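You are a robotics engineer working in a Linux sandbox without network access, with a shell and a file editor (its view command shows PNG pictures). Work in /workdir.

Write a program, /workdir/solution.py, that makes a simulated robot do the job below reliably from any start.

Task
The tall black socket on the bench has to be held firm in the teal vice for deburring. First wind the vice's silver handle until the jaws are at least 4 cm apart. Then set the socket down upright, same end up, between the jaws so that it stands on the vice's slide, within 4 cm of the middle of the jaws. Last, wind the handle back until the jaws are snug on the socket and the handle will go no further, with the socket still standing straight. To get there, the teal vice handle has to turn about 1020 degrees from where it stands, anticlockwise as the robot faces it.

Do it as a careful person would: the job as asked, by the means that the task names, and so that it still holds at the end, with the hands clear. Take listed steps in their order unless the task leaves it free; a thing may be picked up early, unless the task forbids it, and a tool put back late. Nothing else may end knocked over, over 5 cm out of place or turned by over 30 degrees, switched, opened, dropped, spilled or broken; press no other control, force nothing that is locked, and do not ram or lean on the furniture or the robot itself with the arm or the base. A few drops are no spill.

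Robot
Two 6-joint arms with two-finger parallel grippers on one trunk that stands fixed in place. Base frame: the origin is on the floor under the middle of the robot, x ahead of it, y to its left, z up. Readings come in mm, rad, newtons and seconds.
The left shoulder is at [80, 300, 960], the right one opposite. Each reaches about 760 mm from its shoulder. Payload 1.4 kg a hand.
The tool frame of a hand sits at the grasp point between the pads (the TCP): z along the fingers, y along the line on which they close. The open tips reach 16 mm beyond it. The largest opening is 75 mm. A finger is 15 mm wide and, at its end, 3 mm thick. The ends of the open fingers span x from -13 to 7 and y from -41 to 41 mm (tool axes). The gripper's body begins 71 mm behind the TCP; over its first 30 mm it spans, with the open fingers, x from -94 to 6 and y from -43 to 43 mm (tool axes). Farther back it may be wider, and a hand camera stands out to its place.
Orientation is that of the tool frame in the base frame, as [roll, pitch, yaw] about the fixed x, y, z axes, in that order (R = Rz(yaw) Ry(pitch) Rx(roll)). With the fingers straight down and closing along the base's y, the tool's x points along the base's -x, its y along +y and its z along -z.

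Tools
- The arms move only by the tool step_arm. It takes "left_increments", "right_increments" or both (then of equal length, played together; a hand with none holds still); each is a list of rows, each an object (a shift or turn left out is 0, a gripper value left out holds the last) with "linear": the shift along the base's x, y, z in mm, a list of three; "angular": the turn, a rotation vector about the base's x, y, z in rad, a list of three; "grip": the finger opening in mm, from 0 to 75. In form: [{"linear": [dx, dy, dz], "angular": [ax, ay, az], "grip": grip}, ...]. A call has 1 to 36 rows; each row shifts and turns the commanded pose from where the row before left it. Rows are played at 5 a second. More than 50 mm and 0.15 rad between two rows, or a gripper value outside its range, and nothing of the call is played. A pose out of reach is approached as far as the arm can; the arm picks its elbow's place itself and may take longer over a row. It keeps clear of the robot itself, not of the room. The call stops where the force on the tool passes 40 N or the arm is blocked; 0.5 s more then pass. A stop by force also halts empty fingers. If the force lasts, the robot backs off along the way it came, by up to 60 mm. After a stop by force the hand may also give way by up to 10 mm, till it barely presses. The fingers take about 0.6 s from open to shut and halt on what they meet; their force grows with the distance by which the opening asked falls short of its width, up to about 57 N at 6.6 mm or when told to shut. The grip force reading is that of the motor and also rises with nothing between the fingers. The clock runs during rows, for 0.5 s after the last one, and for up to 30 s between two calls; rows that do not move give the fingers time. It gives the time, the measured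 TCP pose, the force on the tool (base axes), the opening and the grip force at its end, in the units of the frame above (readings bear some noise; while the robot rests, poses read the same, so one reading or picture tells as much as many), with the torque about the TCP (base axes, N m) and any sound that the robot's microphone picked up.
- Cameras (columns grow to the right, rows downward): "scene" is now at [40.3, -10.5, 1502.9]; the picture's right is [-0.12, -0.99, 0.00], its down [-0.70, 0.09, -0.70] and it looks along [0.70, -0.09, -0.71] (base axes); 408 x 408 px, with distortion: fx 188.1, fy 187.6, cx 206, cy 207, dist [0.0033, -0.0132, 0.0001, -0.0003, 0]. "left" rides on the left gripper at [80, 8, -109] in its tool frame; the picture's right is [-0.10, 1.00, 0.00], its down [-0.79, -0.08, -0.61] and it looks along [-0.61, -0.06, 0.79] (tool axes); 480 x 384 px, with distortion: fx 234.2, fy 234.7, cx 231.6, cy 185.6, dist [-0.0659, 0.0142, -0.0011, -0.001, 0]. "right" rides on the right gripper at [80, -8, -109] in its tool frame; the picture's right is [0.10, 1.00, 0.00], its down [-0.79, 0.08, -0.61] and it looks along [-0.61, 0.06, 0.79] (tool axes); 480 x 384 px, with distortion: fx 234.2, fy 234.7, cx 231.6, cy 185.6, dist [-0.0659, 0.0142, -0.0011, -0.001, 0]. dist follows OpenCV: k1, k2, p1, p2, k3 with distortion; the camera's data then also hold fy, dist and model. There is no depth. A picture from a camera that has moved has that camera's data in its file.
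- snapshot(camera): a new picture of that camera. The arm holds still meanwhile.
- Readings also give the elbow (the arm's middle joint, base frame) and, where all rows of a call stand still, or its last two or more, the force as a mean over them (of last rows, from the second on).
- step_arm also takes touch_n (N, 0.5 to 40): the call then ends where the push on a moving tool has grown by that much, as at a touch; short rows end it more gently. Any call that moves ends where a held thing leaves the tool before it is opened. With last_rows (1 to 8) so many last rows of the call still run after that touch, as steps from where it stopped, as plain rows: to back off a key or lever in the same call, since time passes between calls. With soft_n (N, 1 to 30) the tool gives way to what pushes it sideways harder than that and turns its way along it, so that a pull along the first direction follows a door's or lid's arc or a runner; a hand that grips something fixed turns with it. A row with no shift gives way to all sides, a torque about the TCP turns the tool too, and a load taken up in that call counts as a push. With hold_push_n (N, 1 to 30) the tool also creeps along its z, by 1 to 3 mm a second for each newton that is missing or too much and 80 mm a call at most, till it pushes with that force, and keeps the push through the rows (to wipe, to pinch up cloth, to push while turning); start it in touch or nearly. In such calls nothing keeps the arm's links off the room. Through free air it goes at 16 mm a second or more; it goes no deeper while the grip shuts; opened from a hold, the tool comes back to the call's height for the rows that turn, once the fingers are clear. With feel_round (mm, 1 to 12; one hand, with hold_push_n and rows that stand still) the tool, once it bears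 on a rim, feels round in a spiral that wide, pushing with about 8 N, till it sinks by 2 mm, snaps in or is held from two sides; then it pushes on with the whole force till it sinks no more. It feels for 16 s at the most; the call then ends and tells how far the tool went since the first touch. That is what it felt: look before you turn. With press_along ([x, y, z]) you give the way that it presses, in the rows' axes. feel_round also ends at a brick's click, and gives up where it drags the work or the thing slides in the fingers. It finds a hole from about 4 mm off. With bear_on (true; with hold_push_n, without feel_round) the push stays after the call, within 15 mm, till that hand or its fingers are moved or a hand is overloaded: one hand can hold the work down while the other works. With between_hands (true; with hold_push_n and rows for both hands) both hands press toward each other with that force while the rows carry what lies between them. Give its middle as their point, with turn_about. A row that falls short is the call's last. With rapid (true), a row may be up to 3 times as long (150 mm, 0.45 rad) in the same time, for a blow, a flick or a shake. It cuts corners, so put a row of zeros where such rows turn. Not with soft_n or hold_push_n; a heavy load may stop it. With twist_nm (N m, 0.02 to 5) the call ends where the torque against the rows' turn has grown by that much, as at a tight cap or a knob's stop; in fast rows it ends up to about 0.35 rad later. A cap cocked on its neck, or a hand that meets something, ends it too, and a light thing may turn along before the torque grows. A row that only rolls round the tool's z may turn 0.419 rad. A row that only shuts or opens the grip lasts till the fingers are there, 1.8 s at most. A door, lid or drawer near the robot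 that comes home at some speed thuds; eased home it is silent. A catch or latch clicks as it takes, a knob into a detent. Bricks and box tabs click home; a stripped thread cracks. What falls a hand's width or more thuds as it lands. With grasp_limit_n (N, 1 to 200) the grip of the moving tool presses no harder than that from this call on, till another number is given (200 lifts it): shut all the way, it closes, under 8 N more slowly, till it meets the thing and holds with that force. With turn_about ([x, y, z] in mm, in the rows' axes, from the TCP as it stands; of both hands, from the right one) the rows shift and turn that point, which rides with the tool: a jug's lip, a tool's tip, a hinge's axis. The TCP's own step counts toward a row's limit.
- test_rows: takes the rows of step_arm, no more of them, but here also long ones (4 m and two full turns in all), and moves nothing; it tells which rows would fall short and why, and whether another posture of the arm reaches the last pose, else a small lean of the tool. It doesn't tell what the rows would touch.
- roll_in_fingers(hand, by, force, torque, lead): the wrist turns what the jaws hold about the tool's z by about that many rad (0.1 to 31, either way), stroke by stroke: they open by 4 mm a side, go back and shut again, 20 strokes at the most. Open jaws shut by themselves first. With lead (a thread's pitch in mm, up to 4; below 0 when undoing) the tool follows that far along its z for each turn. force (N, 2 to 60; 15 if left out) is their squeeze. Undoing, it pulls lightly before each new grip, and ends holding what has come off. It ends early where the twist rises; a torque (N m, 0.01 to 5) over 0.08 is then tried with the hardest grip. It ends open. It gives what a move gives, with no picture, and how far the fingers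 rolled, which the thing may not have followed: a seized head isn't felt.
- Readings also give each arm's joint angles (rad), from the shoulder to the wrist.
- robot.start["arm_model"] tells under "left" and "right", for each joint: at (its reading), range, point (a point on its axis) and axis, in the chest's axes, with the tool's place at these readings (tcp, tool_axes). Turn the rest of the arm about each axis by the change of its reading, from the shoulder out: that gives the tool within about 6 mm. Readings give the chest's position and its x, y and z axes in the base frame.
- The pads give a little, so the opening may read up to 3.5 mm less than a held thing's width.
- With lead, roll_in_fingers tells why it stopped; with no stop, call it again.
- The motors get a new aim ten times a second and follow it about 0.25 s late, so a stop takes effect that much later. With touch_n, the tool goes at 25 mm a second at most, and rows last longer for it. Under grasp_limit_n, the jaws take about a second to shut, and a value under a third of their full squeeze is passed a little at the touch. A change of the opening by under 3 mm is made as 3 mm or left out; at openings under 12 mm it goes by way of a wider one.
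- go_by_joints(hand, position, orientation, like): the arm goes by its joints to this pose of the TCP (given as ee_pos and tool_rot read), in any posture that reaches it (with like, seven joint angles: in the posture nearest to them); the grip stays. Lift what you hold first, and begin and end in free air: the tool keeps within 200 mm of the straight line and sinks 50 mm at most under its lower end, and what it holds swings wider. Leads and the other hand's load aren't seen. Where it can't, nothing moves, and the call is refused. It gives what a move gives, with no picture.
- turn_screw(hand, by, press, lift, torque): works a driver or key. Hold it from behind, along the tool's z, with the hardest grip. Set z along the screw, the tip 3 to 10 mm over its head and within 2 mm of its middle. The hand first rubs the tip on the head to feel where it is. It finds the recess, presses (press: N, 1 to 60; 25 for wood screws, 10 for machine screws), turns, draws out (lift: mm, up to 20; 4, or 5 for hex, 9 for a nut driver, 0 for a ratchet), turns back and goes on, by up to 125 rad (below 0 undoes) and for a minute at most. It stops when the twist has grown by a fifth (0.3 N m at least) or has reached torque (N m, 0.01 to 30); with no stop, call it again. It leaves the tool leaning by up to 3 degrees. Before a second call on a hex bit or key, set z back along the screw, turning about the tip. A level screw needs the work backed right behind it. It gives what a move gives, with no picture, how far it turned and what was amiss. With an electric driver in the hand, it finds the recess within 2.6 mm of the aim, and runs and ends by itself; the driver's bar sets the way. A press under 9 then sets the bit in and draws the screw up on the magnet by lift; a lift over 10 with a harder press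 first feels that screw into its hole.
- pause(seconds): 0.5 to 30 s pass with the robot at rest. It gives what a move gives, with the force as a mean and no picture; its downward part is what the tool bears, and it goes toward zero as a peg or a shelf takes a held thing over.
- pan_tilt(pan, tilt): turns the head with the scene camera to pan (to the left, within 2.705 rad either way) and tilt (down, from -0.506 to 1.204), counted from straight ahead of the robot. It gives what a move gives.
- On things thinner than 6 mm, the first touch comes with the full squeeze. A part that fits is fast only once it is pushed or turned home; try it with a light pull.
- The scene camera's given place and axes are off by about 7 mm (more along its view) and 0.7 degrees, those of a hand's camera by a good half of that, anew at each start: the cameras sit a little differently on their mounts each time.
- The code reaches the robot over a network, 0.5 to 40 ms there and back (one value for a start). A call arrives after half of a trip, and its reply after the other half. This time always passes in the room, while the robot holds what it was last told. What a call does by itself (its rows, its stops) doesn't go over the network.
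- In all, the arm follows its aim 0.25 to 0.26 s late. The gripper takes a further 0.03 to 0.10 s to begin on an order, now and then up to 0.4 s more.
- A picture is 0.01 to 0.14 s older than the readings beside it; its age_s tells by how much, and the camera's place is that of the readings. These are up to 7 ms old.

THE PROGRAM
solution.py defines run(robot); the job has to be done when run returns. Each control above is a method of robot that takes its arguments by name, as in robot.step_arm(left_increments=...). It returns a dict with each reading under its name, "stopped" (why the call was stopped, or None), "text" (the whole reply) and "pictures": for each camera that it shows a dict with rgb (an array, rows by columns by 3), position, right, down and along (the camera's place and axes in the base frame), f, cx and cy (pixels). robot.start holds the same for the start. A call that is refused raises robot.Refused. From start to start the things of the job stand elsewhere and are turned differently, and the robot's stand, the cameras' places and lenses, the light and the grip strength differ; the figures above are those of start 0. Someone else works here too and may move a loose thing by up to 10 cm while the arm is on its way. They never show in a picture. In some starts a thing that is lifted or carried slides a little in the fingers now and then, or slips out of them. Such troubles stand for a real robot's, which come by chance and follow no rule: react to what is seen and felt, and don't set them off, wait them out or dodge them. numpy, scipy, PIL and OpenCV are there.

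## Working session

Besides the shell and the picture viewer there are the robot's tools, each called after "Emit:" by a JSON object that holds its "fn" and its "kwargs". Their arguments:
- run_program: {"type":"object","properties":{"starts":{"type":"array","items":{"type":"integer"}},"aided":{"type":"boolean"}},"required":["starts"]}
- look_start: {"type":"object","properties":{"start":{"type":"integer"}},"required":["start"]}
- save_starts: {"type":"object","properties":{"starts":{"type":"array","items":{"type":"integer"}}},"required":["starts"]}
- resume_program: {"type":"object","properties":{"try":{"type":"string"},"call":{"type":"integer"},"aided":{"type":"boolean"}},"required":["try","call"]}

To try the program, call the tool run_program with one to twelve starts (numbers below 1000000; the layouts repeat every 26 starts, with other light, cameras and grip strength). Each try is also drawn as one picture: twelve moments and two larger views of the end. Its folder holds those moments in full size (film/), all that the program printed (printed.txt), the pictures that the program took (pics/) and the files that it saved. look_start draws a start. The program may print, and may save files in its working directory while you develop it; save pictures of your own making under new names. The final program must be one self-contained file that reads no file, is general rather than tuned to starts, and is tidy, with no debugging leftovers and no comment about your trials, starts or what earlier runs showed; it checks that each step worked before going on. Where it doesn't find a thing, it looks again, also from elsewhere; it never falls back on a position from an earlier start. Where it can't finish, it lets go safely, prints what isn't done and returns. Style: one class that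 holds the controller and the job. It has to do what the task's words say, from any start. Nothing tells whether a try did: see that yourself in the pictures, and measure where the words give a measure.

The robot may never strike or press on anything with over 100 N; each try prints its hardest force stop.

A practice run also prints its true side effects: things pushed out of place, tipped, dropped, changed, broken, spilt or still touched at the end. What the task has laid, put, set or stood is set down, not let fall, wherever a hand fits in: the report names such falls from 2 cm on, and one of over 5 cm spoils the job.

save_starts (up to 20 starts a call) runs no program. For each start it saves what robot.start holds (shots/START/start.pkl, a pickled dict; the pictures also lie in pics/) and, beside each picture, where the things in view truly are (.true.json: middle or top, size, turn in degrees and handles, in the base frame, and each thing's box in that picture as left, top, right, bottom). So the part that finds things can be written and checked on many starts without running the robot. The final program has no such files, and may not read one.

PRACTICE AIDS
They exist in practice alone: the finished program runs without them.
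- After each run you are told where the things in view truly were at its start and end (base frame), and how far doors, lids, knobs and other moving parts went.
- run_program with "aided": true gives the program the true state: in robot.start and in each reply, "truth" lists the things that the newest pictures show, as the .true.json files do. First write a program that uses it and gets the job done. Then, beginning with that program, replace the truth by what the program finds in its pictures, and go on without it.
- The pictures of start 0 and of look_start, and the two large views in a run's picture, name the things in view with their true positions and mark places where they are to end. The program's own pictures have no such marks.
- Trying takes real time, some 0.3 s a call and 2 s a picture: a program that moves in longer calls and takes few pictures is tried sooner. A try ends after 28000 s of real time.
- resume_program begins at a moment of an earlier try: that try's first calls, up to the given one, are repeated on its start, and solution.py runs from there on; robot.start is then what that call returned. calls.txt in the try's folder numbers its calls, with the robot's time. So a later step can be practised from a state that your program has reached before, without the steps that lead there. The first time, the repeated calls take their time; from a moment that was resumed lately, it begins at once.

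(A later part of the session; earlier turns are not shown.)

```bash
cd /workdir && sed -n 1,420p src/d_job.py
```

```text
# ---------------------------------------------------------------- the job

class ViceJob:
    """Opens the vice, stands the socket in it and winds it tight."""

    def __init__(self, robot):
        self.robot, self.readings = robot, robot.start
        self.hands = {side: self.make_hand(side) for side in SIDES}
        self.winder = self.hands["right"]
        self.frame = self.bench_edge = None
        self.gap, self.gap_looks = None, 0
        self.bar = self.first_bar = None
        self.to_do = ["open the vice", "stand the socket in the vice", "tighten the vice"]

    def make_hand(self, side):
        model, chest = self.readings["arm_model"][side], np.array(self.readings["chest position"])
        arm = Record(rest=np.array(model["at"])[JOINTS], axes=unit(np.array(model["axis"])[JOINTS]),
                     points=np.array(model["point"])[JOINTS] + chest, limits=np.array(model["range"])[JOINTS],
                     tool=make_pose(model["tcp"] + chest,
                                    Rotation.from_matrix(np.transpose(model["tool_axes"])).as_matrix()))
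        hand = Record(side=side, sign=SIDES[side], arm=arm, drive=np.zeros(6), trim=np.zeros(6), load=0.0,
                      offset=np.zeros(3), twist=np.zeros(3), located=False, parked=False, held=None)
        hand.aim = self.read_pose(hand)
        view = make_view(self.readings["pictures"][side])
        nominal = np.linalg.inv(hand.aim) @ view.pose
        mount, share = fit_mount(view, nominal, self.width(hand))
        hand.mount = mount if share > 0.4 else nominal
        return hand

    # ------------------------------------------------------------ readings and motion

    def read_pose(self, hand):
        return make_pose(self.readings[hand.side + "_ee_pos"],
                         Rotation.from_euler("xyz", self.readings[hand.side + "_tool_rot"]).as_matrix())

    def joints(self, hand):
        angles = np.array(self.readings[hand.side + "_joint angles"])[JOINTS]
        return arm_joints(hand.arm, self.read_pose(hand), angles)[0]

    def width(self, hand):
        return self.readings[hand.side + "_grip_width"]

    def tool(self, hand):
        """Where the tool is in the vice frame, going by the readings and the last look."""
        return about_roll_axis(np.linalg.inv(self.frame) @ self.read_pose(hand), hand.offset, hand.twist)

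    def as_read(self, hand, pose):
        return self.frame @ about_roll_axis(pose, -hand.offset, -hand.twist)

    def play(self, hand, rows):
        """Plays rows; tells whether they all ran."""
        for first in range(0, len(rows), 36):
            self.readings = self.robot.step_arm(**{hand.side + "_increments": rows[first:first + 36]})
            if self.readings["stopped"] or "out of reach" in self.readings["text"]:
                hand.aim = self.read_pose(hand)
                return False
        return True

    def drive(self, hand, poses, step, load=None, grip=None):
        """Leads the read pose along straight lines, aiming ahead of it by the joints' friction and give."""
        path, joints, rows = [self.read_pose(hand)], self.joints(hand), []
        for pose in poses:
            path += poses_between(path[-1], pose, step, step / 220, 1 if load is None else 4)
        for pose, hand.load in zip(path[1:], np.linspace(hand.load, hand.load if load is None else load,
                                                         len(path))[1:]):
            before, joints = joints, arm_joints(hand.arm, pose, joints)[0]
            hand.drive = np.clip(hand.drive + (joints - before) / 0.001, -1, 1)
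            lever = pose[:3, :3] @ hand.held.middle if hand.held else np.zeros(3)
            torques = hand.load * np.r_[Z, np.cross(lever, Z)] @ arm_pose(hand.arm, joints)[1] / 1000
            lead = joints + FRICTION * hand.drive + hand.trim + GIVE * torques
            goal = arm_pose(hand.arm, np.clip(lead, *(hand.arm.limits.T + ((0.01,), (-0.01,)))))[0]
            for aim in poses_between(hand.aim, goal, 42, 0.148):
                rows.append({"linear": (aim - hand.aim)[:3, 3].tolist(),
                             "angular": turn_between(hand.aim, aim).tolist()})
                hand.aim = aim
        if grip is not None:
            rows[0]["grip"] = float(grip)
        hand.goal, hand.parked = joints, False
        return self.play(hand, rows + [{}, {}])

    def move(self, hand, *poses, step=28, grip=None, within=np.inf):
        """Moves through free air by way of these poses; tells whether it got within so many mm of the last."""
        poses = [self.as_read(hand, pose) for pose in poses]
        for _ in range(4):
            if not self.drive(hand, poses, step, grip=grip):
                return False
            lag = np.clip(hand.goal - self.joints(hand), -0.012, 0.012)
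            hand.trim = np.clip(hand.trim + 0.25 * lag, -0.03, 0.03)
            if np.linalg.norm((self.read_pose(hand) - arm_pose(hand.arm, hand.goal)[0])[:3, 3]) < within:
                return True
            poses, grip = poses[-1:], None
        return False

    def press(self, hand, pose, step=28, load=None, grip=None):
        """Moves while the hand, or what it holds, touches something."""
        return self.drive(hand, [self.as_read(hand, pose)], step, load, grip)

    def set_grip(self, hand, opening):
        self.play(hand, [{"grip": float(opening)}, {}, {}])

    def withdraw(self, hand):
        """Draws a hand straight back until it is well in front of the vice and the bench."""
        pose = self.tool(hand)
        if pose[0, 3] > CLEAR_X + 15:
            self.move(hand, shifted(pose, pose[:3, 2] * (1, 1, 0) * (CLEAR_X - pose[0, 3]) / max(pose[0, 2], 0.5)))

    def park(self, hand):
        """Tucks an arm in, and only then swings it outward, clear of the shelves and of the other arm."""
        if not hand.parked:
            if hand.located:
                self.withdraw(hand)
            self.drive(hand, [arm_pose(hand.arm, joints)[0] for joints in PARKING], 28)
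            hand.parked = True

    # ------------------------------------------------------------ looking

    def scene_view(self):
        return make_view(self.robot.snapshot(camera="scene")["pictures"]["scene"])

    def survey(self):
        """Finds the vice and the bench with the head camera, turning the head if need be."""
        found = find_vice(make_view(self.readings["pictures"]["scene"]))
        for pan, tilt in ((0.0, 0.75), (0.5, 0.75), (-0.5, 0.75), (0.0, 0.5), (0.0, 1.0)):
            if found:
                break
            for hand in self.hands.values():
                self.park(hand)
            self.robot.pan_tilt(pan=pan, tilt=tilt)
            found = find_vice(self.scene_view())
        if not found:
            raise RuntimeError("the vice was not found")
        self.frame, self.gap, self.bench_edge = found.frame, found.gap, found.bench_edge

    def shapes(self, gap=None):
        return vice_solids(self.gap if gap is None else gap, self.bar, self.bench_edge)

    def hand_view(self, hand):
        view = make_view(self.robot.snapshot(camera=hand.side)["pictures"][hand.side])
        blind_to_gripper(view, hand.mount, self.width(hand))
        return view

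    def look_at_vice(self, hand, doubt, gap_doubt=0.3):
        """Corrects the tool's pose, which may be off by doubt mm, from a picture of the vice."""
        view, fits = self.hand_view(hand), []
        if hand.held:
            self.follow_held(hand, view)
        spread = [doubt] * 3 + [min(doubt / 250, 0.05)] * 3 + [gap_doubt]
        for search in (4 * doubt, 0, 8 * doubt):
            fits.append(fit_vice(view, self.tool(hand) @ hand.mount, self.gap, self.shapes, spread, search))
            if fits[-1].share > 0.75:
                break
        fit = max(fits, key=lambda one: one.share)
        if fit.share < 0.6:
            return None
        hand.offset, hand.twist = pose_gap(np.linalg.inv(self.frame) @ self.read_pose(hand),
                                           fit.camera @ np.linalg.inv(hand.mount))
        hand.located, fit.view = True, view
        return fit

    def look_at_jaws(self, hand, doubt):
        """As look_at_vice, and also refines the gap between the jaws."""
        fit = self.look_at_vice(hand, doubt, 3.0)
        if fit:
            self.gap_looks += 1
            self.gap += (fit.gap - self.gap) / self.gap_looks
        return fit

    def note_bar(self, angle):
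        self.gap -= (angle - self.bar) * GAP_PER_RAD
        self.bar = angle

    def overview(self, hand):
        """Takes a hand to a safe place in front of the vice, and from there measures the vice and its bar."""
        for other in self.hands.values():
            if other is not hand:
                self.park(other)
        for aside, height in ((130, 125), (170, 150), (90, 165)):
            self.move(hand, make_pose((CLEAR_X, hand.sign * aside, height),
                                      hand_axes(-hand.sign * aside / 340, 24 * DEG)), grip=75)
            fit = self.look_at_jaws(hand, 12 if hand.located else 25)
            if fit:
                angle, merit = fit_bar(fit.view, fit.camera, fit.gap, np.arange(-90, 90, 2) * DEG + (self.bar or 0.0))
                if merit > 0.75:
                    if self.bar is None:
                        self.bar = self.first_bar = angle
                    self.note_bar(angle)
                    return
        raise RuntimeError("the hand's camera does not show the vice and its handle")

    # ------------------------------------------------------------ the handle

    def bar_pose(self, roll, back):
        """The tool so many mm short of the bar, with the wrist's roll axis on the vice's screw."""
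        axes = hand_axes(0, 0, roll)
        return make_pose((BAR_X - self.gap - back, 0, SCREW_HEIGHT) - axes @ ROLL_AXIS, axes)

    def roll(self, hand):
        across = self.tool(hand)[:3, 0]
        return np.arctan2(across[1], -across[2])

    def face_handle(self, hand, roll):
        """Goes to the pose in front of the bar, rolling the way that the wrist allows."""
        rolls = np.linspace(self.roll(hand), roll, 3)[1:]
        return self.move(hand, *[self.bar_pose(angle, STAND_OFF) for angle in rolls])

    def wind(self, goal):
        """Winds the handle to this angle, stroke by stroke; tells whether it stuck before that."""
        hand, way, misses, gripped = self.winder, np.sign(goal - self.bar), 0, True
        self.move(hand, self.bar_pose(0, STAND_OFF + 15), grip=BAR_OPENING)
        while way * (goal - self.bar) > 7 * DEG:
            if misses > 3:
                raise RuntimeError("the handle could not be gripped")
            self.face_handle(hand, -way * np.pi / 2)
            if not self.look_at_jaws(hand, 10) or not gripped:
                self.leave_handle()
                self.move(hand, self.bar_pose(0, STAND_OFF + 15), grip=BAR_OPENING)
            roll = way * ((way * self.bar + WIDEST_ROLL) % np.pi - WIDEST_ROLL)
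            self.face_handle(hand, roll)
            if self.move(hand, self.bar_pose(roll, 4), step=12):
                self.set_grip(hand, 0)
            gripped = 5 < self.width(hand) < 14
            stuck = gripped and self.stroke(hand, roll, way * min(way * (goal - self.bar), np.pi / 2 - way * roll))
            self.press(hand, self.tool(hand), grip=BAR_OPENING)
            self.set_grip(hand, BAR_OPENING)
            self.move(hand, self.bar_pose(self.roll(hand), STAND_OFF), step=12)
            if stuck:
                return True
            misses += not gripped
        return False

    def stroke(self, hand, roll, angle):
        """Turns the gripped bar, in short steps where the jaws near the socket; tells whether it stuck."""
        way, shut, start = np.sign(angle), self.width(hand), self.bar
        done = 0.0
        while done < abs(angle):
            free = (self.gap - 2 * SOCKET_RADIUS - 1.8) / GAP_PER_RAD if way > 0 else np.inf
            done = min(done + np.clip(free, 7 * DEG, 61 * DEG), abs(angle))
            ran = self.press(hand, self.bar_pose(roll + way * done, 4))
            self.note_bar(start + self.roll(hand) - roll)
            if not ran or done - way * (self.bar - start) > TIGHT_LAG or self.width(hand) > shut + 2:
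                return True
        return False

    def open_vice(self):
        """Winds the jaws apart and leaves the bar upright, out of the way of the hand."""
        for _ in range(3):
            goal = min(self.first_bar - OPENING_TURN, self.bar - (WIDE_GAP - 1.5 - self.gap) / GAP_PER_RAD)
            goal = np.pi * np.floor(goal / np.pi + 0.05)
            if goal < self.bar - 10 * DEG:
                self.wind(goal)
                self.leave_handle()
            if self.gap > WIDE_GAP - 2 and abs(np.sin(self.bar)) < 0.25:
                return
        raise RuntimeError("the jaws do not open far enough")

    def leave_handle(self):
        self.move(self.winder, self.bar_pose(0, STAND_OFF + 15))
        self.overview(self.winder)

    # ------------------------------------------------------------ the socket

    def find_socket(self):
        """The middle of the socket where it stands on the bench, from the head camera."""
        spots = np.array([(x, y, SOCKET_LENGTH / 2) for x in np.arange(self.bench_edge + 5, 200, 4)
                          for y in np.arange(-460, 300, 4) if abs(y) > 60 and np.hypot(x - 39, y) > 90])
        for hand in self.hands.values():
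            self.park(hand)
        for _ in range(2):
            view = self.scene_view()
            camera = np.linalg.inv(self.frame) @ view.pose
            light = sample(view.light, project(view, camera, spots[:, None] + np.outer((-5, 5, 15, 25, 35), Z)))
            black = np.median(light, axis=1) < np.median(light) - 0.45
            if black.any():
                middle, _, merit = search_socket(view, camera, spots[black], Z)
                if merit > 0.65:
                    return middle
        raise RuntimeError("the socket is not standing on the bench")

    def slot(self):
        return np.array([-1.5 - self.gap / 2, 0, SLIDE_TOP + SOCKET_LENGTH / 2])

    def heading(self, hand, point):
        """The way from the arm's base to a point, along which it reaches farthest."""
        way = point - apply(np.linalg.inv(self.frame), hand.arm.points[0]) - hand.offset
        return np.arctan2(way[1], way[0])

    def slot_heading(self, hand):
        """The heading for the vice's slot, slanted enough for the camera to pass beside the handle."""
        return -hand.sign * max(-hand.sign * self.heading(hand, self.slot()), 20 * DEG)

    def grasp_pose(self, hand, middle, pitch):
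        """The tool's pose with the pads on the top of an upright socket."""
        heading = self.heading(hand, middle)
        rise = SOCKET_LENGTH / 2 - GRIP_LENGTH + 7 / np.cos(pitch) + 4 * np.tan(pitch)
        return make_pose(middle + turn(Z * heading) @ (-4, 0, rise), hand_axes(heading, pitch))

    def best_pitch(self, hand, *middles):
        """How easily, and at what pitch, a hand holds the socket at all these places; below 0 if it cannot."""
        shapes, parts, choices = self.shapes(), hand_points(75, hand.sign)[1], [(-1.0, 0.0)]
        for pitch in np.arange(6, 34, 3) * DEG:
            elbow = EASY_ELBOW
            for middle in middles:
                pose = self.grasp_pose(hand, middle, pitch)
                joints, miss = arm_joints(hand.arm, self.as_read(hand, pose), REACHING)
                elbow = min(elbow, joints[2] * (miss < 0.5 and clearance(shapes, apply(pose, parts)) > 7))
            if elbow > LEAST_ELBOW:
                choices.append((elbow - abs(pitch - 24 * DEG) / 2, pitch))
        return max(choices)

    def plan(self, middle):
        """Which hand takes the socket, at what pitch, and to which spot on the bench if not into the vice."""
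        def onward(hand, source):
            ease, pitch = self.best_pitch(hand, self.slot() + ENTRY_LIFT * Z, source)
            return ease - 0.1 * (hand.sign * source[1] < 0), pitch

        plans = [(*onward(hand, middle), hand, None) for hand in self.hands.values()]
        if max(plan[0] for plan in plans) < EASY_ELBOW - 0.35:
            for inward, aside in product((40, 60), (-185, -160, -140)):
                spot = np.array([self.bench_edge + inward, aside, SOCKET_LENGTH / 2])
                then = max(onward(hand, spot)[0] for hand in self.hands.values())
                for hand in self.hands.values():
                    ease, pitch = self.best_pitch(hand, middle, spot)
                    plans.append((min(ease, then) - 0.25 + then / 10, pitch, hand, spot))
        ease, pitch, hand, spot = max(plans, key=lambda plan: plan[0])
        if ease < 0:
            raise RuntimeError("the socket is out of reach")
        return hand, pitch, spot

    def look_at_socket(self, hand, middle, doubt):
        """The standing socket within doubt mm of this place, as the hand's camera shows it."""
        view, camera = self.hand_view(hand), self.tool(hand) @ hand.mount
        view.blind |= cv2.dilate(red_pixels(view).astype(np.uint8), np.ones((11, 11)))
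        level, upward = np.linspace(-doubt, doubt, 17), np.linspace(-14, 14, 9)
        middle, _, merit = search_socket(view, camera, middle + np.array(list(product(level, level, upward))), Z)
        fit = max((fit_socket(view, camera, middle + farther * unit(middle - camera[:3, 3]), Z, [8] * 3 + [0.02] * 3)
                   for farther in (0, 8, -8, 16, 28)), key=lambda one: one.share)
        return fit if merit > 0.5 and fit.share > 0.65 else None

    def follow_held(self, hand, view):
        """Measures how the socket sits in the fingers, and hides it from the view."""
        held = hand.held
        axes = np.array([turn(Y * angle) @ held.axis for angle in np.arange(-12, 13, 2) * DEG])
        tops = held.middle + np.outer(SOCKET_LENGTH / 2 + np.arange(-14, 5), held.axis)
        middles = (tops[:, None] - axes * SOCKET_LENGTH / 2).reshape(-1, 3)
        middle, axis, merit = search_socket(view, hand.mount, middles, np.tile(axes, (len(tops), 1)), least_seen=12)
        fit = fit_socket(view, hand.mount, middle, axis, [2, 0.5, 2, 0.01, 0.02, 0.01])
        if merit > 0.55 and fit.share > 0.7:
            held.middle, held.axis = fit.middle, fit.axis
        blind_to(view, hand.mount, socket_outline(held.middle, held.axis, hand.mount[:3, 3]))

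    def holds_socket(self, hand):
        return abs(self.width(hand) - 2 * SOCKET_RADIUS + 1.5) < 3.5

    def pick(self, hand, middle, pitch):
        """Grips the socket and lifts it; tells whether it was there and is held."""
        def short_of(back):
            pose = self.grasp_pose(hand, middle, pitch)
            return shifted(pose, back * (0.3 * Z - turn(Z * self.heading(hand, middle)) @ X))

        self.move(hand, short_of((middle[0] - CLEAR_X) / np.cos(self.heading(hand, middle))), short_of(85), grip=75)
        for back, doubt in ((35, 32), (0, 14), (0, 10), (0, 10), (0, 10), (None, 10)):
            seen = self.look_at_socket(hand, middle, doubt)
            if not seen:
                return False
            middle = seen.middle
            miss = turn(-Z * self.heading(hand, middle)) @ (short_of(0) - self.tool(hand))[:3, 3]
            if np.all(np.abs(miss) < (2.5, 2, 2)) or back is None:
                break
            if not self.move(hand, short_of(back), step=12):
                return False
        to_tool = np.linalg.inv(self.tool(hand))
        top = apply(to_tool, middle + seen.axis * SOCKET_LENGTH / 2) * (1, 0, 1)
        axis = unit(to_tool[:3, :3] @ seen.axis * (1, 0, 1))
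        self.set_grip(hand, 0)
        if not self.holds_socket(hand):
            self.set_grip(hand, 75)
            return False
        hand.held = Record(middle=top - axis * SOCKET_LENGTH / 2, axis=axis, source=middle)
        self.press(hand, self.tool(hand), load=SOCKET_WEIGHT)
        return self.carry(hand, middle + 25 * Z, step=8)

    def carry_pose(self, hand, middle, heading=None):
        """The tool's pose with the held socket upright at this place."""
        axis = hand.held.axis
        axes = hand_axes(self.heading(hand, middle) if heading is None else heading, np.arctan2(-axis[2], -axis[0]))
        axes = turn(np.cross(axes @ axis, Z)) @ axes
        return make_pose(middle - axes @ hand.held.middle, axes)

    def held_at(self, hand):
        return apply(self.tool(hand), hand.held.middle)

    def carry(self, hand, *middles, heading=None, **options):
        """Moves the held socket by way of these places; tells whether it got there, still held."""
        ran = self.move(hand, *[self.carry_pose(hand, middle, heading) for middle in middles], **options)
        return ran and self.holds_socket(hand)

    def carry_to(self, hand, goal):
        """Carries the socket to a place beside the vice, over the vice if that lies between."""
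        here, way = self.held_at(hand), []
        if here[1] * goal[1] < 0:
            over = np.array([-60, np.sign(goal[1]) * 90, JAW_TOP + SOCKET_LENGTH / 2 + 20])
            way = [(*here[:2], max(here[2], 120)), over * (1, -1, 1), over, (*goal[:2], max(goal[2], 120))]
        return self.carry(hand, *np.array([*way, goal]))

    def set_down(self, hand, middle, heading=None):
        """Lowers the socket until its weight is taken, lets go and draws the hand away."""
        pose = self.carry_pose(hand, middle, heading)
        self.press(hand, pose, step=3)
        self.press(hand, shifted(pose, -Z), load=0.0)
        for more in (4, 9):
            self.set_grip(hand, 2 * SOCKET_RADIUS + more)
        hand.held = None
        self.move(hand, shifted(pose, 32 * Z - 6 * pose[:3, 2]), step=8, within=7)
        self.withdraw(hand)

    def stand_on_bench(self, hand, spot):
        """Sets the held socket down at a spot on the bench, going by a look at the vice on the way."""
        if self.carry_to(hand, spot + 25 * Z):
```

```bash
cd /workdir && sed -n 420,900p src/d_job.py; cat build.sh; cat dev/logger.py
```

```text
        if self.carry_to(hand, spot + 25 * Z):
            self.follow_held(hand, self.hand_view(hand))
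            if self.carry(hand, spot + 10 * Z, step=8):
                self.set_down(hand, spot)

    def lowest_middle(self, hand):
        """The middle of the held socket in the vice, as low as the slide and the jaws under the fingers let it."""
        middle, shapes = self.slot(), self.shapes()
        fingers = hand_points(2 * SOCKET_RADIUS, hand.sign)[0]
        while clearance(shapes, apply(self.carry_pose(hand, middle, self.slot_heading(hand)), fingers)) < 0:
            middle = middle + Z / 2
        return middle

    def beside_slot(self, hand, distance):
        return self.lowest_middle(hand) + (0, hand.sign * distance, ENTRY_LIFT)

    def line_up(self, hand, distance, slack):
        """Brings the held socket so far from the jaws' middle, until a picture shows it in line with the slot."""
        for _ in range(5):
            if not self.carry(hand, self.beside_slot(hand, distance), heading=self.slot_heading(hand), step=10):
                return False
            if self.look_at_vice(hand, 12 if distance > 100 else 8):
                if np.all(np.abs(self.held_at(hand) - self.beside_slot(hand, distance)) < slack):
                    return True
        return False

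    def insert(self, hand):
        """Brings the held socket between the jaws from the hand's own side and sets it down."""
        if not self.carry_to(hand, self.beside_slot(hand, 135)):
            return False
        for distance, slack in ((120, 15), (90, (2.5, 6, 4)), (58, (3, 8, 5)), (28, (3, 8, 5)), (0, (3, 5, 6))):
            if not self.line_up(hand, distance, slack):
                return False
        self.set_down(hand, self.lowest_middle(hand), self.slot_heading(hand))
        return True

    def free_hand(self, hand):
        """After a carry that failed: stands the socket back on the bench if it is still held."""
        if self.holds_socket(hand):
            here = self.held_at(hand)
            if abs(here[1]) < 120 and here[2] < JAW_TOP:
                self.carry(hand, np.array([here[0], np.sign(here[1] + hand.sign * 20) * 135, here[2] + 5]),
                           heading=self.slot_heading(hand), step=10)
            self.stand_on_bench(hand, hand.held.source)
        if hand.held and not self.holds_socket(hand):
            hand.held, hand.load = None, 0.0
            self.move(hand, shifted(self.tool(hand), 30 * Z))

    def stands_in_vice(self, hand):
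        """Whether the socket's top shows above the jaws, where it is when it stands on the slide."""
        spots = self.slot() + np.array(list(product(np.arange(-9, 10, 1.5), np.arange(-24, 25, 1.5), [0])))
        for aside in (60, 30):
            self.move(hand, make_pose((-165, hand.sign * aside, 215), hand_axes(-hand.sign * aside / 150, 32 * DEG)),
                      grip=75)
            seen = self.look_at_vice(hand, 12)
            if seen:
                middle, _, merit = search_socket(seen.view, seen.camera, spots, Z, self.shapes(), least_seen=8)
                fit = fit_socket(seen.view, seen.camera, middle, Z, [3, 3, 3, 0.005, 0.005, 0.005], self.shapes())
                if merit > 0.6 and fit.share > 0.6:
                    return True
        return False

    def load_vice(self):
        for _ in range(8):
            middle = self.find_socket()
            self.overview(self.plan(middle)[0])
            hand, pitch, spot = self.plan(middle)
            if hand.parked:
                self.overview(hand)
            if self.pick(hand, middle, pitch):
                if spot is not None:
                    self.stand_on_bench(hand, spot)
                elif self.insert(hand) and self.stands_in_vice(hand):
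                    return
            if hand.held:
                self.free_hand(hand)
            if hand.held:
                raise RuntimeError("the socket could not be set down")
        raise RuntimeError("the socket could not be brought into the vice")

    def close_vice(self):
        """Winds the jaws onto the socket until the handle sticks."""
        self.overview(self.winder)
        for _ in range(3):
            stuck = self.wind(self.bar + (self.gap - 2 * SOCKET_RADIUS + 3) / GAP_PER_RAD)
            if not stuck or self.gap < 2 * SOCKET_RADIUS + 2:
                break
        self.move(self.winder, self.bar_pose(0, STAND_OFF + 15))
        if not stuck or self.gap >= 2 * SOCKET_RADIUS + 2:
            raise RuntimeError("the jaws do not come up against the socket")
        self.withdraw(self.winder)
        if not self.stands_in_vice(self.winder):
            raise RuntimeError("the socket is not seen standing in the vice")

    def run(self):
        try:
            self.survey()
            self.overview(self.winder)
            for step in (self.open_vice, self.load_vice, self.close_vice):
                step()
                self.to_do.pop(0)
        except (RuntimeError, self.robot.Refused) as trouble:
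            print(f"Stopped because {trouble}. Not done: {'; '.join(self.to_do)}.")
        else:
            print("The socket stands clamped in the vice.")
        for hand in self.hands.values():
            self.park(hand)


def run(robot):
    ViceJob(robot).run()
#!/bin/sh
cd /workdir; cat src/a_head.py src/b_geometry.py src/c_vision.py src/d_job.py > final.py
if [ "$1" = final ]; then cp final.py solution.py; else cat final.py dev/logger.py $1 > solution.py; fi
python3 -m py_compile solution.py && wc -l solution.py


# ---- development logger
import pickle, traceback
np.set_printoptions(precision=1, suppress=True, linewidth=200)
LOG, NOTES = [], []
def note(*a):
    NOTES.append(f"{len(LOG):3d} " + " ".join(f"{x:.2f}" if isinstance(x, float) else str(x) for x in a))
class Spy:
    def __init__(s, robot): s.r = robot; s.start = robot.start; s.Refused = robot.Refused; s.truth = {t['name']: t for t in robot.start.get('truth', [])}; s.job = None; H = s.truth.get('teal vice handle'); s.O = H and np.array([H['pivot'][0] + 110, H['pivot'][1], 840.])
    def __getattr__(s, name):
        def call(**k):
            r = getattr(s.r, name)(**k)
            tag = "/".join(f.name for f in traceback.extract_stack() if hasattr(ViceJob, f.name) and f.name not in ('run', 'play', 'drive'))
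            j = s.job; state = None
            if j is not None and j.frame is not None:
                state = pickle.dumps(dict(frame=j.frame, gap=j.gap, bar=j.bar, bench_edge=j.bench_edge, hands=j.hands, first_bar=j.first_bar, gap_looks=j.gap_looks))
            LOG.append((name, tag, k, dict(r), state))
            for t in r.get('truth', []): s.truth[t['name']] = t
            tr = ""
            if s.truth and 'truth' in r:
                H = s.truth['teal vice handle']; O = s.O; now = {t['name'] for t in r['truth']}
                if 'impact socket' in now: S = s.truth['impact socket']; tr += f" S{np.array(S['centre']) - O} t{S['tilt']}"
                if 'teal vice handle' in now: tr += f" H{H['now']:.0f}"
            if name == 'step_arm' and j is not None and j.frame is not None:
                side = next(iter(k)).split('_')[0]; h = j.hands[side]; j.readings = r
                g = arm_pose(h.arm, h.goal)[0] if hasattr(h, 'goal') else j.read_pose(h); p = j.read_pose(h)
                note(tag, side[0], f"t{r['time_s']:.0f} at{j.tool(h)[:3, 3]} miss{(p - g)[:3, 3]}{np.degrees(turn_between(g, p))} el{r[side + '_joint angles'][3]:.2f} w{r[side + '_grip_width']}" + tr,
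                     *([r['stopped']] if r['stopped'] else []), *[l for l in r['text'].split('\n') if 'out of reach' in l or 'sound' in l or 'hear' in l or 'leant' in l or 'left the' in l])
            else: note(tag, name, k, tr)
            return r
        return call
def spy_on(name, show):
    f = globals()[name]
    def g(*a, **k):
        r = f(*a, **k); note('     ' + name, show(r, *a, **k)); return r
    globals()[name] = g
def spy_method(name, show):
    f = getattr(ViceJob, name)
    def g(self, *a, **k):
        r = f(self, *a, **k); note('     ' + name, show(self, r, *a)); return r
    setattr(ViceJob, name, g)
spy_on('fit_mount', lambda r, v, m, o: f"{(r[0] - m)[:3, 3]} {r[1]:.2f}")
spy_on('fit_vice', lambda r, v, c, g, *a, **k: f"share {r.share:.2f} n{r.count} d{(r.camera - c)[:3, 3]}{np.degrees(turn_between(c, r.camera))} gap {g:.1f}>{r.gap:.1f}")
spy_on('fit_bar', lambda r, *a: f"{r[0] / DEG:.0f} {r[1]:.2f}")
spy_on('search_socket', lambda r, *a, **k: f"{r[0]} {r[2]:.2f}")
spy_on('fit_socket', lambda r, *a, **k: f"{r.middle} {np.degrees(np.arcsin(r.axis))} {r.share:.2f}")
spy_method('plan', lambda s, r, m: f"{r[0].side} {r[1] / DEG:.0f} {r[2]}")
def run(robot):
    spy = Spy(robot)
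    try:
        spy.job = job = ViceJob(spy); job.run()
    except Exception:
        note(traceback.format_exc()); print(traceback.format_exc())
    finally:
        open('notes.txt', 'w').write("\n".join(NOTES) + "\n"); pickle.dump((dict(robot.start), LOG), open('log.pkl', 'wb'))
```

```bash
cd /workdir && ls; ls runs 2>/dev/null | tail -15; cat dev/lib.py; cat dev/v10.py; cat dev/notes.sh; cat dev/show.py
```

```text
__pycache__
build.sh
dev
final.py
m1.png
m2.png
pics
runs
shots
solution.py
src
src_v1
start0
009_start2
010_start0
010_start2
011_start0
011_start2
012_start0
012_start10
012_start11
012_start12
012_start23
012_start3
012_start4
012_start5
012_start6
012_start7
import sys,pickle,json,glob,time
from PIL import Image,ImageDraw
exec(''.join(open(f'/workdir/src/{n}.py').read() for n in('a_head','b_geometry','c_vision')))
np.set_printoptions(precision=2,suppress=True,linewidth=170)
def rpy(a): return Rotation.from_euler('xyz',a).as_matrix()
def toolpose(r,h): return make_pose(r[h+'_ee_pos'],rpy(r[h+'_tool_rot']))
def draw(v,pts=(),s=1,box=None,flip=True,text=''):
    a=(255*(v.rgb/255)**.65); a[v.blind>0]*=[.7,.7,1]; im=Image.fromarray(a.astype(np.uint8)); box=box or (0,0,*im.size)
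    im=im.crop(box); im=im.resize((im.size[0]*s,im.size[1]*s),Image.BICUBIC); D=ImageDraw.Draw(im)
    for P,c in pts:
        for p in P: x,y=(p-box[:2]+.5)*s; D.rectangle((x-.5,y-.5,x+.5,y+.5),fill=c)
    if flip: im=im.rotate(180)
    ImageDraw.Draw(im).text((3,3),text,fill='yellow'); return im
def sheet(ims,cols,name='m1.png'):
    w=max(i.size[0] for i in ims); h=max(i.size[1] for i in ims)
    W=Image.new('RGB',(w*cols,h*((len(ims)+cols-1)//cols)))
    for i,im in enumerate(ims): W.paste(im,((i%cols)*w,(i//cols)*h))
    W.save(name)
def thing(r,n):
    t=[t for t in r.get('truth',[]) if t['name']==n]; return t[0] if t else None
def looks(run):
    start,log=pickle.load(open(f'/workdir/runs/{run}/log.pkl','rb')); last=start; mounts={}
    H=thing(start,'teal vice handle'); O=np.array([H['pivot'][0]+110,H['pivot'][1],840.]); ang=1620
    for h in SIDES:
        v=make_view(start['pictures'][h]); nom=np.linalg.inv(toolpose(start,h))@v.pose
        mounts[h]=fit_mount(v,nom,start[h+'_grip_width'])[0]
    S=thing(start,'impact socket')
    for i,(name,tag,k,r,cmd) in enumerate(log):
        if 'left_ee_pos' in r: last=r
        if thing(r,'teal vice handle'): ang=thing(r,'teal vice handle')['now']
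        S=thing(r,'impact socket') or S
        if name=='snapshot':
            c=k['camera']; v=make_view(r['pictures'][c]); cam=v.pose
            if c!='scene':
                cam=toolpose(last,c)@mounts[c]; blind_to_gripper(v,mounts[c],last[c+'_grip_width'])
            yield Record(i=i,tag=tag,c=c,view=v,camera=shifted(cam,-O),O=O,ang=ang,gap=ang/60,last=last,mount=mounts.get(c),S=np.array(S['centre'])-O,tilt=S['tilt'],
                         tool=shifted(toolpose(last,c),-O) if c!='scene' else None)
exec(open('/workdir/src/d_job.py').read())
def load(run):
    return pickle.load(open(glob.glob(f'/workdir/runs/{run}*/log.pkl')[0],'rb'))
def job_at(start,log,n):
    """the job as it stood when call n (1-based, as in notes) returned"""
    j=ViceJob.__new__(ViceJob); j.__dict__.update(pickle.loads(log[n-1][4])); j.readings=start
    for e in log[:n]:
        if 'left_ee_pos' in e[3]: j.readings=e[3]
    j.winder=j.hands['right']; j.robot=Record(snapshot=lambda camera: log[n-1][3]); return j
def origin(start):
    H=thing(start,'teal vice handle'); return np.array([H['pivot'][0]+110,H['pivot'][1],840.])
def relook(run,side):
    """(n, tag, joints, true tool pose in base frame, load, share, job)"""
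    start,log=load(run); O=origin(start); out=[]
    for n,(name,tag,k,r,st) in enumerate(log,1):
        if name=='snapshot' and k['camera']==side and 'look_at_vice' in tag:
            j=job_at(start,log,n); h=j.hands[side]; H=thing(r,'teal vice handle')
            f=j.look_at_vice(h,12 if h.located else 25) if 'insert' not in tag else j.look_at_vice(h,6)
            if f: out.append(Record(n=n,tag=tag,q=j.joints(h),T=shifted(j.tool(h),O),load=h.load,share=f.share,h=h,j=j,read=j.read_pose(h),drive=h.drive))
    return out
from lib import *
ims=[]
for a in sys.argv[2:]:
    run,n=a.split(':'); n=int(n); start,log=pickle.load(open(f'runs/{run}/log.pkl','rb'))
    j=job_at(start,log,n); h=j.hands[log[n-1][2]['camera']]; view=j.hand_view(h)
    if h.held: j.follow_held(h,view)
    f=max((fit_vice(view,j.tool(h)@h.mount,j.gap,j.shapes,[12]*3+[.048]*3+[.3],s) for s in (0,48)),key=lambda f:f.share)
    e=vice_edges(view,f.camera,j.shapes(f.gap)); off,w=find_edges(view,e.pixels,e.normals,2,e.rise,view.teal); ok=(abs(off)<1)&(w>.3)
    lo=np.maximum(e.pixels.min(0)-10,0).astype(int); hi=(e.pixels.max(0)+10).astype(int)
    ims.append(draw(view,[(e.pixels[ok],'yellow'),(e.pixels[~ok],'red')],s=int(sys.argv[1]),box=(*lo,*hi),text=f'{a} {f.share:.2f}'))
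sheet(ims,min(3,len(ims)))
#!/bin/bash
# notes.sh run from to
awk -v a=$2 -v b=$3 '$1>=a && $1<=b' /workdir/runs/$1*/notes.txt | sed -E "s/(load|close|open)_vice\///; s/look_at_jaws\/look_at_vice\/hand_view//; s/\/hand_view snapshot \{'camera': '([a-z]+)'\}/ PIC \1/; s/ +/ /g; s/\[ /[/g" | cut -c1-${4:-170}
from lib import *
start,log=load(sys.argv[1]); ims=[]; s=int(sys.argv[2])
for n in map(int,sys.argv[3:]):
    name,tag,k,r,_=log[n-1]; v=make_view(r['pictures'][k['camera']]); ims.append(draw(v,s=s,flip=k['camera']!='scene',text=f"{n} {tag}"))
sheet(ims,min(len(ims),4//s if s>1 else 4))
```

```bash
cd /workdir && for r in 012_start0 012_start4 012_start10 012_start12 012_start5; do echo $r; grep -n "stands_in_vice.*snapshot" runs/$r/notes.txt | cut -c1-12 | tr '\n' ' '; echo; done
```

```text
012_start0
205:140 load 210:142 load 315:228 clos 
012_start4

012_start10
169:118 load 
012_start12
167:116 load 172:118 load 277:204 clos 
012_start5
168:117 load 175:119 load 282:207 clos 
```

```bash
cd /workdir && python3 dev/v10.py 3 012_start0:140 012_start0:228 012_start12:116 012_start5:117
```

```text
(no output)
```

View /workdir/m1.png

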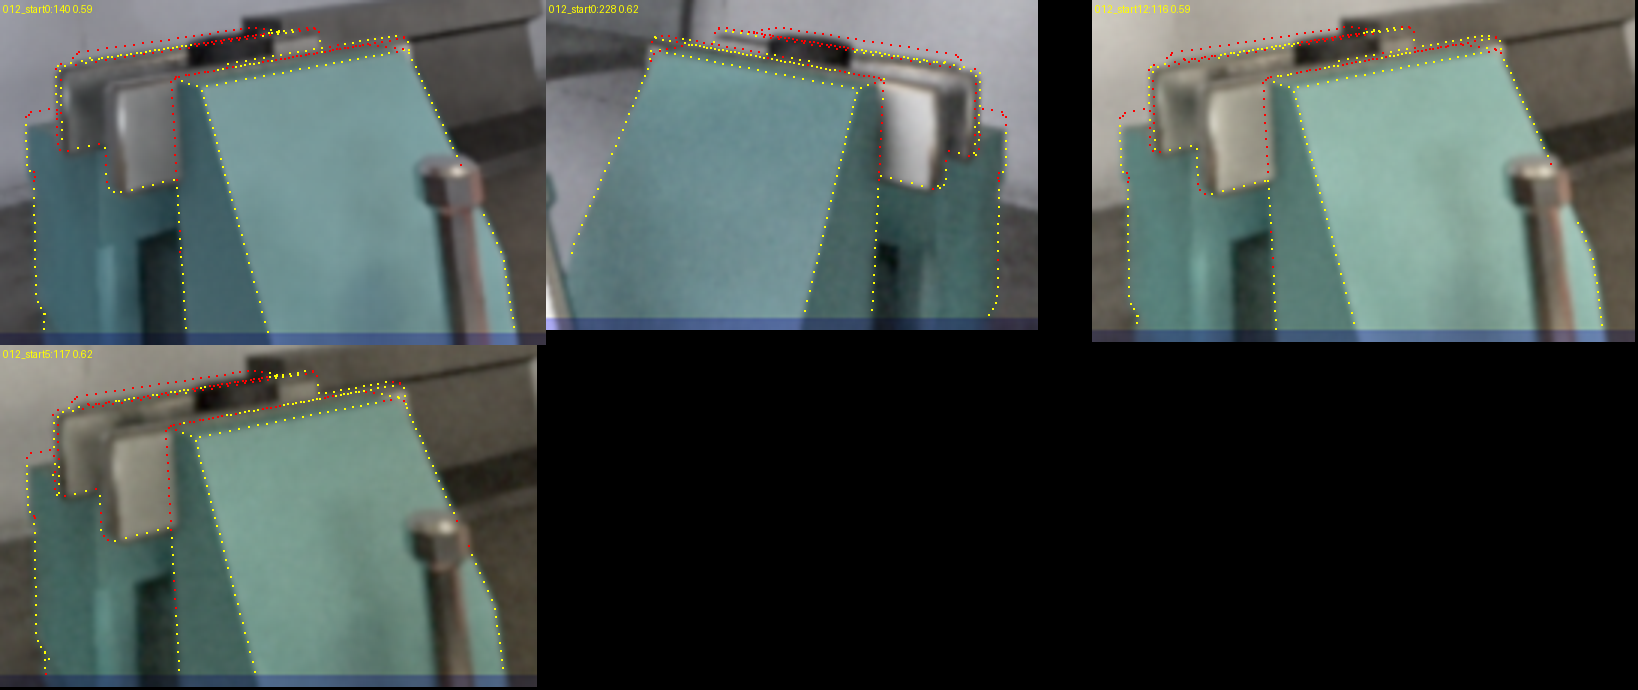

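```bash
cd /workdir && grep -n "insert.*snapshot\|overview.*snapshot" runs/012_start0/notes.txt | cut -c1-70 | head -20; ls runs/012_start0 runs/012_start0/film; ls dev
```

```text
6:  3 overview/look_at_handle/look_at_vice/hand_view snapshot {'camera
103: 84 open_vice/leave_handle/overview/look_at_handle/look_at_vice/ha
111: 88 load_vice/overview/look_at_handle/look_at_vice/hand_view snaps
146:110 load_vice/overview/look_at_handle/look_at_vice/hand_view snaps
167:122 load_vice/insert/line_up/look_at_vice/hand_view snapshot {'cam
174:124 load_vice/insert/line_up/look_at_vice/hand_view snapshot {'cam
179:126 load_vice/insert/line_up/look_at_vice/hand_view snapshot {'cam
184:128 load_vice/insert/line_up/look_at_vice/hand_view snapshot {'cam
189:130 load_vice/insert/line_up/look_at_vice/hand_view snapshot {'cam
194:132 load_vice/insert/line_up/look_at_vice/hand_view snapshot {'cam
219:146 close_vice/overview/look_at_handle/look_at_vice/hand_view snap
runs/012_start0:
calls.txt
film
film.png
log.pkl
notes.txt
pics
printed.txt
solution.py

runs/012_start0/film:
00_0s.png
01_26s.png
02_54s.png
03_72s.png
04_105s.png
05_135s.png
06_172s.png
07_204s.png
08_246s.png
09_290s.png
10_364s.png
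11_427s.png
base.py
e1.py
e2.py
e3.py
e4.py
e5.py
ed.py
edit1.py
edit2.py
edit3.py
finger.pkl
fit.py
g.pkl
g2.pkl
geo.py
j1.py
k1.py
k2.py
k3.py
kin.py
lib.py
logger.py
model2.py
notes.sh
p1.py
p2.py
poses.pkl
show.py
t1.py
t10.py
t11.py
t12.py
t13.py
t14.py
t15.py
t16.py
t17.py
t2.py
t3.py
t4.py
t5.py
t6.py
t7.py
t8.py
t9.py
util.py
v1.py
v10.py
v2.py
v3.py
v4.py
v5.py
v6.py
v7.py
v8.py
v9.py
```

```bash
cd /workdir && python3 dev/v10.py 3 012_start0:88 012_start0:110 012_start0:122 012_start0:124 012_start0:128 012_start0:132
```

```text
(no output)
```

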